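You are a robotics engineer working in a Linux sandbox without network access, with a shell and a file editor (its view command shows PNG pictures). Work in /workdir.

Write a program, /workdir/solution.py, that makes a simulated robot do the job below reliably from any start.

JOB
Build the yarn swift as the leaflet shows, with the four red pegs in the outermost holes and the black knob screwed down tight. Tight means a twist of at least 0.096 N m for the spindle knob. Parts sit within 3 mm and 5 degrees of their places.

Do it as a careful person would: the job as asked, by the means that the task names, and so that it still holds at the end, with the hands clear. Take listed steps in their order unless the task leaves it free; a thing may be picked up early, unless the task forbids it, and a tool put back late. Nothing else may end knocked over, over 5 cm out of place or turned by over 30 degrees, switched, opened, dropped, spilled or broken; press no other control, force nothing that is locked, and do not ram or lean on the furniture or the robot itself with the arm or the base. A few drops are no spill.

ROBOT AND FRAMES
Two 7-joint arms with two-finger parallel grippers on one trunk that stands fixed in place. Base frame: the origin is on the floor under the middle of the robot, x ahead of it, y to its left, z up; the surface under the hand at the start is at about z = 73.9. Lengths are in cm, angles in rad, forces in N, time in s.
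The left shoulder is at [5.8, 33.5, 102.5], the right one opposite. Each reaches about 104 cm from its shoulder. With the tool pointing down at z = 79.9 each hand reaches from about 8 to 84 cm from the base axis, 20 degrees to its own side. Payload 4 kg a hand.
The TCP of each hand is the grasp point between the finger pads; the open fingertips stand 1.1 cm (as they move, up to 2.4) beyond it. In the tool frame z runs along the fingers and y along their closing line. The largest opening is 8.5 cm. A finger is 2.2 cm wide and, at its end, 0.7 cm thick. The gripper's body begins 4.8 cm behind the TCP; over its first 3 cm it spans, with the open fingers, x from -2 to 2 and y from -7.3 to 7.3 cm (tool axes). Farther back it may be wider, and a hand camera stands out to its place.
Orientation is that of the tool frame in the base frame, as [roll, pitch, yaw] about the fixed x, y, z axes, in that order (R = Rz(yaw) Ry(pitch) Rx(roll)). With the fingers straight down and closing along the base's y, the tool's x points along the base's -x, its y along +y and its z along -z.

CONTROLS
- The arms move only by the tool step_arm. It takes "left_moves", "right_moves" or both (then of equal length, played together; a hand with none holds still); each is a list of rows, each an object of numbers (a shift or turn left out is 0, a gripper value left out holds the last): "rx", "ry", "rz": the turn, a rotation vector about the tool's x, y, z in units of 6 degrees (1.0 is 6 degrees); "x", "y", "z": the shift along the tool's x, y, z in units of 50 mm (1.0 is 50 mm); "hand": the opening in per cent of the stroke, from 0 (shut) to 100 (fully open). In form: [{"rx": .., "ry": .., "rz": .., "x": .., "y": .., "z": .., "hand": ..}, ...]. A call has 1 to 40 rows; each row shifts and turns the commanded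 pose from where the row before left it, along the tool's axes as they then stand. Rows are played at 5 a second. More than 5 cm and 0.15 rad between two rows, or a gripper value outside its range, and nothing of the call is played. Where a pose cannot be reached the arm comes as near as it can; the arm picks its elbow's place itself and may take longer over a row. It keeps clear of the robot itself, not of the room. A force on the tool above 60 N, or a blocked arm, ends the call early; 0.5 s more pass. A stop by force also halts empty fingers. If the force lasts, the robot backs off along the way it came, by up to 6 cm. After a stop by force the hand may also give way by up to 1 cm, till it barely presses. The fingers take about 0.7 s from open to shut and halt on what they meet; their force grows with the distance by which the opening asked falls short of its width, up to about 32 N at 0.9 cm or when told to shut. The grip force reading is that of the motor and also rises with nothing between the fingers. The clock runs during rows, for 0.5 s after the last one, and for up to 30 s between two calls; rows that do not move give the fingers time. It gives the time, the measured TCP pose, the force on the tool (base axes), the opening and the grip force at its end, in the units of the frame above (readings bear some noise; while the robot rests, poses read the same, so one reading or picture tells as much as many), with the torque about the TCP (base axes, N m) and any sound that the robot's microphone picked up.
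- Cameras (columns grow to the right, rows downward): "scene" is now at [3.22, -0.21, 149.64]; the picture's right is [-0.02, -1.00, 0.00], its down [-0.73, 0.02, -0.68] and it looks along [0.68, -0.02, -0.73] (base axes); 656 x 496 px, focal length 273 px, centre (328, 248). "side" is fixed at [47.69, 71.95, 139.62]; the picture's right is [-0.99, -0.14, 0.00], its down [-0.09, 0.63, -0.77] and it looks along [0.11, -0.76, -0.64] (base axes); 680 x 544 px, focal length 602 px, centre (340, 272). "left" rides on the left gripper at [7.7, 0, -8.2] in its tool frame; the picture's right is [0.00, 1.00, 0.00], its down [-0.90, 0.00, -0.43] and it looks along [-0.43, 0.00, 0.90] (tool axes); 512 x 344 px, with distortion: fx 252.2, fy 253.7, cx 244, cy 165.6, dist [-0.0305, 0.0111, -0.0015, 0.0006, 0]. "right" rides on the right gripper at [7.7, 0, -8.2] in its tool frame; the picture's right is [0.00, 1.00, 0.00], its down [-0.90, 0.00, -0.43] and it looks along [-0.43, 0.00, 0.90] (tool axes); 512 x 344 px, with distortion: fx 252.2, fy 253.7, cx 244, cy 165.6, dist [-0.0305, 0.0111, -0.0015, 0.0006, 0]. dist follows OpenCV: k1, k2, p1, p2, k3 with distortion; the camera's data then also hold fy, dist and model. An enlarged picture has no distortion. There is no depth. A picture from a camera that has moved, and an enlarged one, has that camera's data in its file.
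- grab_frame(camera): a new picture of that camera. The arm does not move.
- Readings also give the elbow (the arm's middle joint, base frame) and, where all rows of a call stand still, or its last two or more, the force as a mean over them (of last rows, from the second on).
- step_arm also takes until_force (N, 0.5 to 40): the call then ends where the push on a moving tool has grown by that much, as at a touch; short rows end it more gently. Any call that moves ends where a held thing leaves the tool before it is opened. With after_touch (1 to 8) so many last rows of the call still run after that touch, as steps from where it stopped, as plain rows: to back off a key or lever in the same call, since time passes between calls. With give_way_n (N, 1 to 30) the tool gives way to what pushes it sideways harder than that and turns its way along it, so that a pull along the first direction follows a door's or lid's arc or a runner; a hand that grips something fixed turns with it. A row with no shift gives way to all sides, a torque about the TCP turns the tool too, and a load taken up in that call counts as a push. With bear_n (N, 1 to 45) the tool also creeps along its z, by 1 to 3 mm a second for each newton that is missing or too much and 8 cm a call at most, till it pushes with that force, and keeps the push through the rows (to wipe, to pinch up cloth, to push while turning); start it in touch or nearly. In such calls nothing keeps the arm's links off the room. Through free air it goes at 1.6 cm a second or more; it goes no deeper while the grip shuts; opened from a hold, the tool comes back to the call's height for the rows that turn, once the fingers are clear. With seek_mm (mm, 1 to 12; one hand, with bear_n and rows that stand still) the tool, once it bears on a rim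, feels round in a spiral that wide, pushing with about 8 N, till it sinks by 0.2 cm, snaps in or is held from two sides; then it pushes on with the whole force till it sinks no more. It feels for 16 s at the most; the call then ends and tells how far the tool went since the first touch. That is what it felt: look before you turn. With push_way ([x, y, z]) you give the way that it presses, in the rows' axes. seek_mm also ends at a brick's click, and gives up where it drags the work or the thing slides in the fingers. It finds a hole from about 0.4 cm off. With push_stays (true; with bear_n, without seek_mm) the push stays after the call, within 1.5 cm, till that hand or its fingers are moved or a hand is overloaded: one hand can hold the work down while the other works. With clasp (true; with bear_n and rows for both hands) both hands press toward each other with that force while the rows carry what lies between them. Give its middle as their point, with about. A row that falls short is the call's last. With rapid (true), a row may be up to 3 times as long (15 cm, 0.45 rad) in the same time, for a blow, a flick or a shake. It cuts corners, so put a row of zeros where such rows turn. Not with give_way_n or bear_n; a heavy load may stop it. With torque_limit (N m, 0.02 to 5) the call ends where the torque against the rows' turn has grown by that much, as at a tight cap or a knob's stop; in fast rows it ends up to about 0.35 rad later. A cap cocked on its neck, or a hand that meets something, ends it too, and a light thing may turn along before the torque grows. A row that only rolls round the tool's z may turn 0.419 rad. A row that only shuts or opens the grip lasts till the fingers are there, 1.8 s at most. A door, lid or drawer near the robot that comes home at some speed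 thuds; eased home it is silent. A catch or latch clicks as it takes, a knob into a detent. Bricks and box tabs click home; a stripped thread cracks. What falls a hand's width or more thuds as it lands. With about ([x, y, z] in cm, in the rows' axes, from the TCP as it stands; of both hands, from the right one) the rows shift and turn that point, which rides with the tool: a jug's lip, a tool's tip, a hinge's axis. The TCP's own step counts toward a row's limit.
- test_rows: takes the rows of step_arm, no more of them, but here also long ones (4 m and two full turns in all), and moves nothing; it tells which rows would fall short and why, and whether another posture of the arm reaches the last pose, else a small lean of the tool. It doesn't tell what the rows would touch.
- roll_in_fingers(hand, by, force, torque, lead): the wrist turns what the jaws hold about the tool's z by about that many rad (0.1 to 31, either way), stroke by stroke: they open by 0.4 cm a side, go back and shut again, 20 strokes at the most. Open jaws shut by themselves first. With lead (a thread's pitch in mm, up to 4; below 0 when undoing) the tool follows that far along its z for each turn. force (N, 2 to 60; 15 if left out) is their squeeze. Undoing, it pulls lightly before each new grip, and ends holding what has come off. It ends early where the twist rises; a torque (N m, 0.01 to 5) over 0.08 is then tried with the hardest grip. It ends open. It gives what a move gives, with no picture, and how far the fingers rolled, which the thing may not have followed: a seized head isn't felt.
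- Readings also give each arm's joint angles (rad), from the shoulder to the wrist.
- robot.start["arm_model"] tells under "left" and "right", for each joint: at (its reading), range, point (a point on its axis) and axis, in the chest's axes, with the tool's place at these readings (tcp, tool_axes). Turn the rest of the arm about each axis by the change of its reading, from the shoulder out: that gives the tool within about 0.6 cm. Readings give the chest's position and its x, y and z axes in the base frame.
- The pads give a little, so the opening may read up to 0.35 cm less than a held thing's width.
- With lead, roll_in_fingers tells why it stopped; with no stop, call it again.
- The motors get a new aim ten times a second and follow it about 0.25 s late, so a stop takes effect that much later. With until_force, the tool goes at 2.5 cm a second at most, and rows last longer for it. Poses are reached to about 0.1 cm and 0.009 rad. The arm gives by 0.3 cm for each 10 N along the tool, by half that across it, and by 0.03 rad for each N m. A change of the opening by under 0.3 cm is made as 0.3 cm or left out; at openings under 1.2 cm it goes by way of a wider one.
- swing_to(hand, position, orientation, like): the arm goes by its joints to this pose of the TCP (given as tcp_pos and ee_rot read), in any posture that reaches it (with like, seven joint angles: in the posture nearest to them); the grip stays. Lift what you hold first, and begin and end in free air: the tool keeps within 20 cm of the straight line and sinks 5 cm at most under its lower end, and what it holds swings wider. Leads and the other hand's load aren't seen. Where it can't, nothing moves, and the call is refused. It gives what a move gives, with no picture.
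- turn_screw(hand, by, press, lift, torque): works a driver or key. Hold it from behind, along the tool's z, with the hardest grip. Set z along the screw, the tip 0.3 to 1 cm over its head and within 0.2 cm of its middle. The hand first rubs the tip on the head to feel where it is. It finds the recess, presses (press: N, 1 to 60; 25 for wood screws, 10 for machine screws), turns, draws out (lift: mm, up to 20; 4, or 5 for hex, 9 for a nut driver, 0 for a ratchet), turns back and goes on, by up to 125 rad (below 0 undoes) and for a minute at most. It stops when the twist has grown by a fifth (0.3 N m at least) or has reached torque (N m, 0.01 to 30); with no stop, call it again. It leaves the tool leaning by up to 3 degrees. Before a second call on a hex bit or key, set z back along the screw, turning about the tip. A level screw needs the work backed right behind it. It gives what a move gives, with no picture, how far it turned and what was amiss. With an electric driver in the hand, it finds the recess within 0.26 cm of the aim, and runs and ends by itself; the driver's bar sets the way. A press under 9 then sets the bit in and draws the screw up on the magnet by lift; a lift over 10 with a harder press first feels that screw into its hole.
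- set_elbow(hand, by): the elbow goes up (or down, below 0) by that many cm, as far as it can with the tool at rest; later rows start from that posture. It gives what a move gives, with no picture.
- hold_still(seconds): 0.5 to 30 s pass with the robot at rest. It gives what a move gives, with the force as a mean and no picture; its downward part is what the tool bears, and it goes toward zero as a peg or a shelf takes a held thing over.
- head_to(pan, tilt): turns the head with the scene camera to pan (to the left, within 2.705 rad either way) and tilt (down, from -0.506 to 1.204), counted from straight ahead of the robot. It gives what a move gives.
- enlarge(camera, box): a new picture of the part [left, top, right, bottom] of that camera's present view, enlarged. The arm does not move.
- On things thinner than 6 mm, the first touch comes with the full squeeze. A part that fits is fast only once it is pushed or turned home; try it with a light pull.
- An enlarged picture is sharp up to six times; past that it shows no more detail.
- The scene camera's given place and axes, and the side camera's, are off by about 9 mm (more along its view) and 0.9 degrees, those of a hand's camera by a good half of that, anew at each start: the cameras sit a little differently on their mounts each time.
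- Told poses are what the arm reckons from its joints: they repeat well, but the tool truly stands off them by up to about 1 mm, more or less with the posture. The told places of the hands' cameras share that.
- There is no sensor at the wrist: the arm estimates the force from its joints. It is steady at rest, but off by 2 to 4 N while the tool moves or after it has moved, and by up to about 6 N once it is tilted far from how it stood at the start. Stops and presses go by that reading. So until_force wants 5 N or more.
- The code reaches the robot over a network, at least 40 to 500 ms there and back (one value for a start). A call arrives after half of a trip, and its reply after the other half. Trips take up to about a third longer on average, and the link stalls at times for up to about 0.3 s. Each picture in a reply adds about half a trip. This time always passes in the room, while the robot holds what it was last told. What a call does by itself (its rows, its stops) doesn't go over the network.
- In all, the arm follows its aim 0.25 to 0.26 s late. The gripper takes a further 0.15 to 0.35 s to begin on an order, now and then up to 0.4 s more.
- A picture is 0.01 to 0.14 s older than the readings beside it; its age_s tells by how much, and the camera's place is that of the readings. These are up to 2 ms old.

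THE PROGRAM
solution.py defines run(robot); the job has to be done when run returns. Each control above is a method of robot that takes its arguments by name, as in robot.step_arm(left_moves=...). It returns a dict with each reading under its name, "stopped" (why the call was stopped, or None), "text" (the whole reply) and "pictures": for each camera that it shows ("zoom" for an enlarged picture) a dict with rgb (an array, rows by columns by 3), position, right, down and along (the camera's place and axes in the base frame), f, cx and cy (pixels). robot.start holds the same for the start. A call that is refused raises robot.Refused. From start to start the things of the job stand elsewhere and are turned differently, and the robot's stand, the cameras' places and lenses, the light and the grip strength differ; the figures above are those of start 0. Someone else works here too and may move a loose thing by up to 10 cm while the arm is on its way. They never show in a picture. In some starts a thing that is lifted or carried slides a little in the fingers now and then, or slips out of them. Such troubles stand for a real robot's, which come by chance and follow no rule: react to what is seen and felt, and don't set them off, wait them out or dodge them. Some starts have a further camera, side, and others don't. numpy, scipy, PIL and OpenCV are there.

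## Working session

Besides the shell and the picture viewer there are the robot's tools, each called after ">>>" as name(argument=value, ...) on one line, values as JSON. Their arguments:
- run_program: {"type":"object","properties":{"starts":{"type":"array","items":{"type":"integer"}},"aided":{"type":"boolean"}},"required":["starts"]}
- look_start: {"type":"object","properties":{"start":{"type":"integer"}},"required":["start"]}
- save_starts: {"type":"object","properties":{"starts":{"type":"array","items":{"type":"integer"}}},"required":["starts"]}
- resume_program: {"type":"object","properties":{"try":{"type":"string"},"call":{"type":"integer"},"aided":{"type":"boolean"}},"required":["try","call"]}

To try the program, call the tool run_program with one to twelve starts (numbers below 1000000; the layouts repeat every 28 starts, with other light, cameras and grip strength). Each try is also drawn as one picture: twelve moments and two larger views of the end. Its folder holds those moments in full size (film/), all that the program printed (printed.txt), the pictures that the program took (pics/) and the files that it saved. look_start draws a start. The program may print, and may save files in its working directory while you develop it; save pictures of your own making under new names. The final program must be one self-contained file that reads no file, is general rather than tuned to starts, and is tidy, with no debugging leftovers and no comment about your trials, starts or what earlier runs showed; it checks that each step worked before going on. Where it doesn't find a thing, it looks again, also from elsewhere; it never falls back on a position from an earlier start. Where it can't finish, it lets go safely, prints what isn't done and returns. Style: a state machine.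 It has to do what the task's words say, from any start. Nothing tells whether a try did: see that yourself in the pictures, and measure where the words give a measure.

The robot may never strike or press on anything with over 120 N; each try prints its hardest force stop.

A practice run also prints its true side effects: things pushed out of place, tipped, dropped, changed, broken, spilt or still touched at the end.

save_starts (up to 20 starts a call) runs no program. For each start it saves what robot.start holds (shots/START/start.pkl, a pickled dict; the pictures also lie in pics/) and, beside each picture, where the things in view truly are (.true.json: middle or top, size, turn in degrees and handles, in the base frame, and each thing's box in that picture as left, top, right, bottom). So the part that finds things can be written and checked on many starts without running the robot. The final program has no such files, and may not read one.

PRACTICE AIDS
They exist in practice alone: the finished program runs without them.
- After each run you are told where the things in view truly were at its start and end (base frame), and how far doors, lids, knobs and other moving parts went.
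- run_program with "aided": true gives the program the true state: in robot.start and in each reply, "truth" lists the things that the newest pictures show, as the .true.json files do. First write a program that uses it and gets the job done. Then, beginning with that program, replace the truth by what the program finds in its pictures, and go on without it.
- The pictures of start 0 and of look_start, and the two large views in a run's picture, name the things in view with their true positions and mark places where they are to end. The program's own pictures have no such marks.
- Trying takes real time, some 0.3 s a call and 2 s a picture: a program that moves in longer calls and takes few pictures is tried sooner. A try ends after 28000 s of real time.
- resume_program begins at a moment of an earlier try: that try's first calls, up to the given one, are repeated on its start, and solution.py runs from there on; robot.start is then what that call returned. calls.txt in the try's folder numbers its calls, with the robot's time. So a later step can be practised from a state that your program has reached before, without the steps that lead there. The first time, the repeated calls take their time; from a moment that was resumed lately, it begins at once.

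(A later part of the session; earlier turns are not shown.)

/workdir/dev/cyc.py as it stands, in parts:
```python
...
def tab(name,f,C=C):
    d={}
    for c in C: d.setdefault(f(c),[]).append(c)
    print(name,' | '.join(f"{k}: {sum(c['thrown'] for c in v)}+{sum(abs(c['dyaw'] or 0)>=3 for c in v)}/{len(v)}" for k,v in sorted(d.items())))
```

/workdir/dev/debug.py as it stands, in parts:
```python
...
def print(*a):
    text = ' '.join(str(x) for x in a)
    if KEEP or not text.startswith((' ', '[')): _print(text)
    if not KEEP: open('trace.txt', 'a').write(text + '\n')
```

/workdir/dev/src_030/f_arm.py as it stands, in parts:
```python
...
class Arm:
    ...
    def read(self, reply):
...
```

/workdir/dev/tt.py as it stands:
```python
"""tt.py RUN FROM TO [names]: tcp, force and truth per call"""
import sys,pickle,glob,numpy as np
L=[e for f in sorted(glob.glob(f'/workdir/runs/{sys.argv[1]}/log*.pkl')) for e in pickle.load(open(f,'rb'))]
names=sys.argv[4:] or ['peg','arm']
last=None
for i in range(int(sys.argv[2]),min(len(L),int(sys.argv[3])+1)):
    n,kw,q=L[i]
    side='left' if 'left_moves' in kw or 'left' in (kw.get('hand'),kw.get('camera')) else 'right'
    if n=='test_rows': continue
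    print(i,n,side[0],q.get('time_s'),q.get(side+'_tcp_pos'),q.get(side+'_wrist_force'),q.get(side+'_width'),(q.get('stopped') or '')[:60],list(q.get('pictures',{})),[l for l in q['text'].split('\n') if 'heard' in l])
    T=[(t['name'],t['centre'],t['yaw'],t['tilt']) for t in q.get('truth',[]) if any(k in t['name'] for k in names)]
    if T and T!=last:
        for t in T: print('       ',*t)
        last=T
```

```bash
cd /workdir && python3 dev/tt.py 030_start44 875 879 peg arm knob collar foot | cut -c1-120; python3 dev/tt.py 030_start32 1023 1025 peg arm knob collar foot| cut -c1-120;  python3 dev/tt.py 030_start45 613 616 peg arm| cut -c1-120; cat dev/x_release.py dev/cyc.py
```

```text
875 step_arm l 1416.5 [75.52, 31.44, 83.88] [-0.5, -0.5, 2.3] 1.7  [] []
        swift foot [61.4, 17.6, 78.3] -81.0 0
        bearing collar [61.4, 17.6, 77.9] -156.0 0
        pale swift arm [61.3, 17.7, 79.5] -47.0 0
        dark swift arm [61.4, 17.6, 79.5] 44.0 0
        red swift peg [75.7, 31.4, 83.6] -76.0 1
        red swift peg [57.5, 54.4, 79.4] -75.0 0
        red swift peg [53.3, 47.1, 79.4] -75.0 0
        red swift peg [59.1, 48.6, 79.4] -75.0 0
        spindle knob [61.4, 17.6, 82.1] -155.0 0
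876 enlarge l None None None None  ['zoom'] []
877 enlarge r None None None None  ['zoom'] []
878 step_arm l 1420.2 [75.52, 31.44, 83.89] [-0.6, -0.5, 2.5] 2.77  [] []
        swift foot [61.4, 17.6, 78.3] -81.0 0
        bearing collar [61.4, 17.6, 77.9] -157.0 0
        pale swift arm [61.3, 17.6, 79.5] -47.0 0
        dark swift arm [61.3, 17.6, 79.6] 44.0 2
        red swift peg [88.4, 33.1, 79.6] 108.0 128
        red swift peg [57.5, 54.4, 79.4] -75.0 0
        red swift peg [53.3, 47.1, 79.4] -75.0 0
        red swift peg [59.1, 48.6, 79.4] -75.0 0
        spindle knob [61.4, 17.6, 82.1] -155.0 0
879 step_arm l 1422.4 [75.57, 31.46, 92.87] [-0.2, -0.5, 0.4] 2.77  [] ['heard: thud']
        swift foot [61.4, 17.6, 78.3] -81.0 0
        bearing collar [61.4, 17.6, 77.9] -157.0 0
        pale swift arm [61.3, 17.6, 79.5] -47.0 0
        dark swift arm [61.3, 17.6, 79.5] 44.0 0
        red swift peg [88.4, 39.7, 75.0] 103.0 90
        red swift peg [57.5, 54.4, 79.4] -75.0 0
        red swift peg [53.3, 47.1, 79.4] -75.0 0
        red swift peg [59.1, 48.6, 79.4] -75.0 0
        spindle knob [61.4, 17.6, 82.1] -155.0 0
1023 step_arm l 1694.0 [37.49, -5.07, 83.68] [-2.2, -0.9, 1.4] 3.13  [] []
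        swift foot [55.6, 0.5, 78.2] -96.0 0
        bearing collar [55.6, 0.5, 77.7] 75.0 0
        pale swift arm [55.6, 0.4, 79.3] -74.0 0
        dark swift arm [55.6, 0.4, 79.3] -163.0 0
        red swift peg [73.6, 5.9, 83.1] -93.0 0
        red swift peg [37.6, -5.1, 83.1] -93.0 0
        red swift peg [44.8, -2.9, 75.6] 156.0 90
        red swift peg [60.7, -17.7, 83.1] -153.0 0
        spindle knob [55.6, 0.5, 81.7] -167.0 0
1024 step_arm l 1695.6 [37.5, -5.08, 83.7] [-2.0, -0.2, 0.7] 1.59  [] ['heard: thud']
        swift foot [55.6, 0.5, 78.2] -96.0 0
        bearing collar [55.6, 0.4, 77.7] 75.0 1
        pale swift arm [55.6, 0.5, 79.3] -75.0 1
        dark swift arm [55.6, 0.5, 79.3] -164.0 0
        red swift peg [86.5, -2.7, 77.5] -118.0 47
        red swift peg [37.5, -5.1, 83.2] -98.0 5
        red swift peg [44.8, -2.9, 75.6] 156.0 90
        red swift peg [53.4, -19.5, 86.9] 102.0 106
        spindle knob [55.6, 0.5, 81.7] -167.0 0
613 step_arm l 797.3 [65.03, 53.72, 88.38] [-1.3, -1.3, 0.9] 1.64  [] []
        pale swift arm [70.0, 20.1, 78.7] -43.0 0
        dark swift arm [70.1, 20.1, 78.7] 47.0 0
        red swift peg [57.2, 6.5, 82.5] -127.0 0
        red swift peg [65.2, 53.7, 88.0] -76.0 0
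        red swift peg [83.0, 33.9, 82.5] -86.0 0
        red swift peg [66.6, 48.3, 78.5] -76.0 0
614 step_arm l 802.0 [78.23, 10.33, 88.44] [-1.3, -1.1, 0.9] 2.45  [] []
        pale swift arm [70.0, 20.1, 78.7] -41.0 0
        dark swift arm [70.0, 20.1, 78.8] 49.0 3
        red swift peg [31.0, -25.3, 31.1] 28.0 158
        red swift peg [78.6, 12.5, 80.3] -131.0 91
        red swift peg [80.6, 44.4, 77.7] -66.0 86
        red swift peg [66.6, 48.3, 78.5] -76.0 0
615 step_arm l 803.2 [78.23, 10.34, 88.46] [-1.8, -1.4, -0.4] 0.0  [] ['heard: thud']
        pale swift arm [70.0, 20.1, 78.7] -41.0 0
        dark swift arm [70.0, 20.1, 78.7] 49.0 1
        red swift peg [19.8, -38.5, 0.4] -43.0 90
        red swift peg [78.6, 12.4, 80.3] -131.0 91
        red swift peg [81.7, 45.4, 74.4] 112.0 90
        red swift peg [66.6, 48.3, 78.5] -76.0 0
616 hold_still r 805.3 [29.91, -54.94, 105.0] [0.0, 0.9, 0.2] 8.53  [] []
        pale swift arm [70.0, 20.1, 78.7] -41.0 0
        dark swift arm [70.0, 20.1, 78.7] 49.0 0
        red swift peg [19.8, -38.5, 0.4] -43.0 90
        red swift peg [78.6, 12.4, 80.3] -131.0 91
        red swift peg [81.7, 45.4, 74.4] 112.0 90
        red swift peg [66.6, 48.3, 78.5] -76.0 0

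# ---- experiment: regrip / release cycles
SEATS.update({"peg 1": in_hole("pale", -1), "peg 2": in_hole("pale", 1), "peg 3": in_hole("dark", -1), "peg 4": in_hole("dark", 1)})
_seat = Builder.seat
CYC = []
BUDGET = 1500
def _pegs(): return [t for t in REC.truth if 'red swift peg' in t['name']]
def _near(p):
    P = _pegs(); return min(P, key=lambda t: length(p - t['centre'])) if P else None
def _bars(): return [(t['yaw'], t['tilt']) for k in ('pale', 'dark') for t in REC.truth if k + ' swift' in t['name']]
def seat(self):
    nxt = _seat(self)
    if not self.name.startswith('peg'): return nxt
    arm = self.arm; peg = self.scene.loose[self.name]; rng = np.random.default_rng(int(abs(peg.place[0] * 1e5)))
    mid = peg.middle
    def check():
        arm.camera.look(); t = _near(mid)
        return t if t and t['tilt'] < 10 and length(mid - t['centre']) < 2.5 else None
    t = check()
    wide = 100 * (opening_for(peg) - 0.4) / WIDE_OPEN
    T0 = arm.tool; A = T0[:3, :3]; bottom = peg.place; now = [T0]
    def rows(*Ts):
        out = []
        for T in Ts:
            c = seen_from(now[0], T); now[0] = T; out += [row(c[:3, 3], turn_vector(c[:3, :3])), row()]
        return out
    radial = (mid - self.scene.loose['foot'].place) * (1, 1, 0); radial /= length(radial)
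    # upright the hand first
    fix = turn(np.cross(peg.axis, UP)); T0 = pose(bottom - fix @ bottom, fix) @ T0
    c0 = np.array(t['centre']) if t else 0
    n = 0
    while t and n < 45 and len(REC.log) < BUDGET and not any(b[1] >= 1 for b in _bars()):
        n += 1
        d = (np.array(t['centre']) - c0) * (1, 1, 0)
        if length(d) > 0.25: T0 = pose(d) @ T0; bottom = bottom + d; c0 = c0 + d; mid = mid + d
        tilt, way = rng.choice([0, 0, 1, 1.5]), rng.integers(4)
        dz, off, style = rng.choice([0.2, 0.1, 0, 0, -0.1]), rng.choice([0, 0, 0.1, -0.1]), rng.choice(['A', 'B'])
        arm.step(rows(T0) + [row(), {'hand': 0}]); t0 = check(); G = arm.tool; b0 = _bars(); w = float(arm.opening)
        if not t0: print('CYC thrown at grip'); t = None; break
        R = turn(level(arm.stance.heading + way * np.pi / 2) * tilt * DEG)
        T1 = pose(bottom - R @ bottom + off * radial + UP * dz, R) @ T0
        arm.step(rows(pose(UP * 0.2) @ T0, pose(UP * (0.2 - dz)) @ T1, T1) + [row(), row()]); t1 = check(); b1 = _bars()
        F = REC.log[-2][2][arm.side + '_wrist_force']
        M = arm.tool @ np.linalg.inv(G); mv = carried(M, bottom) - bottom; H = turn(UP * arm.stance.heading)
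        if style == 'A': arm.step([{'hand': wide}])
        else: arm.step([{'hand': 100 * o / WIDE_OPEN} for o in (w - 0.55, w - 0.2, w + 0.15, w + 0.5)] + [{'hand': wide}])
        t = check(); b2 = _bars()
        rec = dict(name=self.name, call=len(REC.log), style=str(style), tilt=float(tilt), way=int(way), dz=float(dz), off=float(off), mv=(mv @ H).round(3).tolist(), rad=round(float(mv @ radial), 3),
                   rot=np.degrees(turn_vector(M[:3, :3]) @ H).round(2).tolist(), radial=round(float(radial @ H[:, 1]), 2), F=F, w=w, bars=(b0, b1, b2), thrown=not t, up=len(self.scene.seated) - 4,
                   dyaw=None if not (t and t1) else float(nearest(t['yaw'] - t1['yaw'], 0, 180)), ptilt=t and t['tilt'])
        CYC.append(rec); print(' CYC', rec)
    pickle.dump(CYC, open('cyc.pkl', 'wb'))
    print(self.name, n, 'ok' if t else 'THROWN')
    if len(REC.log) > BUDGET - 150: return State.END
    return nxt
Builder.seat = seat
_choose = Builder.choose
Builder.choose = lambda self: State.END if len(REC.log) > BUDGET - 100 else _choose(self)
Builder.push = lambda self: State.END
import pickle,glob,numpy as np,sys
C=[dict(c,run=f.split('/')[-2]) for f in sorted(glob.glob(f'/workdir/runs/{sys.argv[1]}/cyc.pkl')) for c in pickle.load(open(f,'rb'))]
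def tab(name,f,C=C):
    d={}
    for c in C: d.setdefault(f(c),[]).append(c)
    print(name,' | '.join(f"{k}: {sum(c['thrown'] for c in v)}+{sum(abs(c['dyaw'] or 0)>=3 for c in v)}/{len(v)}" for k,v in sorted(d.items())))
```

```bash
cd /workdir && cat > /tmp/t.py <<'EOF'
import sys; sys.argv=['x','025_*']
exec(open('/workdir/dev/cyc.py').read())
tab('run',lambda c:c['run'][9:])
tab('name',lambda c:c['name']); tab('up',lambda c:c['up'])
tab('dz,tilt',lambda c:(c['dz'],c['tilt']>0))
tab('way',lambda c:(c['way'],c['tilt']>0))
tab('style',lambda c:(c['style'],c['dz']>0))
tab('off',lambda c:(c['off'],c['dz']>0))
tab('radial',lambda c:round(abs(c['radial'])*2)/2)
for c in C:
    if c['thrown'] and c['dz']<=0: print(c['run'][9:],c['name'],c['up'],c['style'],c['tilt'],c['dz'],c['off'],c['mv'],c['rot'],c['radial'],c['F'],c['bars'])
print(np.unique([abs(c['dyaw']) for c in C if c['dyaw'] is not None],return_counts=True))
EOF
python3 /tmp/t.py
```

```text
run 1: 4+6/58 | 11: 3+2/39 | 30: 1+7/78 | 32: 3+1/99 | 33: 1+4/46 | 34: 5+0/101 | 38: 4+2/39 | 43: 4+0/11 | 44: 4+1/104 | 46: 3+3/45 | 47: 2+6/58 | 8: 3+2/85
name peg 1: 23+18/532 | peg 2: 14+16/231
up 0: 32+31/645 | 1: 5+3/118
dz,tilt (-0.1, False): 1+1/66 | (-0.1, True): 5+6/82 | (0.0, False): 2+2/154 | (0.0, True): 5+8/149 | (0.1, False): 4+2/81 | (0.1, True): 6+3/82 | (0.2, False): 2+6/72 | (0.2, True): 12+6/77
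way (0, False): 6+1/87 | (0, True): 4+4/106 | (1, False): 1+2/77 | (1, True): 9+9/92 | (2, False): 0+4/105 | (2, True): 5+3/87 | (3, False): 2+4/104 | (3, True): 10+7/105
style ('A', False): 7+10/237 | ('A', True): 13+9/163 | ('B', False): 6+7/214 | ('B', True): 11+8/149
off (-0.1, False): 1+9/109 | (-0.1, True): 7+6/87 | (0.0, False): 8+6/243 | (0.0, True): 11+6/154 | (0.1, False): 4+2/99 | (0.1, True): 6+5/71
radial 0.0: 3+5/31 | 0.5: 13+17/387 | 1.0: 21+12/345
1 peg 2 0 B 0.0 0.0 0.1 [-0.021, -0.009, 0.105] [0.09, -0.22, -0.03] -0.24 [-2.0, -1.7, 3.4] ([(-164.0, 0), (-73.0, 0)], [(-164.0, 0), (-73.0, 0)], [(-164.0, 0), (-73.0, 0)])
1 peg 2 0 B 1.0 -0.1 0.0 [0.002, 0.016, -0.039] [0.84, 0.14, -0.03] -0.83 [-1.7, -1.3, 1.7] ([(-167.0, 1), (-76.0, 1)], [(-167.0, 1), (-76.0, 1)], [(-162.0, 0), (-74.0, 0)])
11 peg 1 0 A 1.5 0.0 0.0 [0.003, 0.03, -0.013] [0.32, -1.55, 0.01] 0.27 [-2.0, -0.9, 0.3] ([(-46.0, 0), (-136.0, 0)], [(-46.0, 0), (-135.0, 0)], [(-45.0, 0), (-135.0, 0)])
30 peg 1 1 A 1.0 0.0 0.1 [0.021, 0.0, -0.047] [0.18, 1.1, 0.01] -0.5 [2.7, 2.8, -0.2] ([(-168.0, 0), (-80.0, 0)], [(-168.0, 1), (-79.0, 1)], [(-162.0, 0), (-70.0, 0)])
32 peg 1 0 A 0.0 0.0 0.1 [0.056, 0.016, -0.038] [-0.2, 0.09, 0.04] 0.92 [-0.6, 4.2, 0.3] ([(-73.0, 0), (-163.0, 0)], [(-74.0, 1), (-163.0, 1)], [(-70.0, 0), (-162.0, 0)])
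34 peg 1 0 A 0.0 -0.1 0.0 [0.0, 0.006, -0.111] [-0.01, 0.01, -0.0] 0.84 [2.3, 0.2, 1.8] ([(-47.0, 0), (43.0, 0)], [(-47.0, 1), (43.0, 1)], [(-47.0, 0), (43.0, 0)])
34 peg 1 0 A 1.5 0.0 0.0 [0.061, 0.049, 0.002] [-0.02, 1.53, 0.04] 0.96 [1.9, 1.0, 1.3] ([(-44.0, 0), (45.0, 0)], [(-44.0, 0), (45.0, 0)], [(-51.0, 0), (40.0, 0)])
43 peg 1 0 B 1.0 -0.1 0.0 [-0.011, 0.012, -0.123] [0.8, 0.1, -0.04] 0.53 [0.8, 1.1, 2.1] ([(-42.0, 0), (48.0, 0)], [(-42.0, 1), (48.0, 1)], [(-41.0, 0), (49.0, 0)])
43 peg 1 0 B 1.0 0.0 -0.1 [0.032, -0.064, 0.038] [0.1, 1.15, 0.02] 0.53 [1.7, -1.2, 0.8] ([(-42.0, 0), (48.0, 0)], [(-42.0, 0), (48.0, 0)], [(-40.0, 1), (49.0, 1)])
44 peg 2 0 B 1.5 -0.1 0.0 [0.034, -0.023, -0.154] [-0.21, -1.73, 0.01] -0.94 [-0.6, -0.9, 2.6] ([(-49.0, 0), (43.0, 0)], [(-49.0, 1), (43.0, 1)], [(-47.0, 0), (41.0, 0)])
44 peg 2 1 B 1.5 0.0 0.1 [0.022, -0.007, 0.061] [-0.02, -1.57, 0.0] -0.95 [-0.1, 0.6, 1.0] ([(-51.0, 0), (39.0, 0)], [(-51.0, 0), (39.0, 0)], [(-55.0, 0), (36.0, 0)])
46 peg 1 0 A 1.5 -0.1 0.0 [-0.055, -0.064, -0.102] [-0.25, 1.85, -0.03] 0.6 [-0.6, -0.7, 1.4] ([(-47.0, 0), (43.0, 0)], [(-47.0, 0), (43.0, 0)], [(-49.0, 0), (42.0, 0)])
47 peg 1 0 A 1.5 -0.1 0.0 [-0.02, -0.007, -0.142] [0.03, 1.78, -0.0] 0.88 [1.4, -1.1, 0.1] ([(-47.0, 0), (41.0, 0)], [(-47.0, 1), (41.0, 1)], [(-47.0, 0), (43.0, 0)])
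(array([ 0.,  1.,  2.,  3.,  4.,  5.,  6.,  7.,  9., 10., 11., 13., 15.,
       17., 18., 21., 22., 25., 31., 33., 36., 38., 39., 43.]), array([565, 118,   9,   3,   2,   3,   3,   4,   2,   1,   2,   1,   1,
         1,   1,   1,   1,   1,   1,   1,   2,   1,   1,   1]))
```

```bash
cd /workdir && wc -l src/* && cat dev/mk.sh && ls
```

```text
   127 src/a_geom.py
   270 src/b_parts.py
   188 src/c_fit.py
    44 src/d_calib.py
   260 src/e_find.py
   198 src/f_arm.py
   140 src/g_plan.py
   130 src/h_scene.py
   108 src/i_route.py
    73 src/j_watch.py
   588 src/k_job.py
  2126 total
#!/bin/sh
# mk.sh [dev [extra files]] : builds solution.py
cd /workdir; cat src/[a-y]_*.py > solution.py
if [ "$1" = dev ]; then shift; cat dev/debug.py "$@" >> solution.py; fi
python3 -m py_compile solution.py && wc -l solution.py
__pycache__
dev
pics
runs
shots
solution.py
src
start0
```

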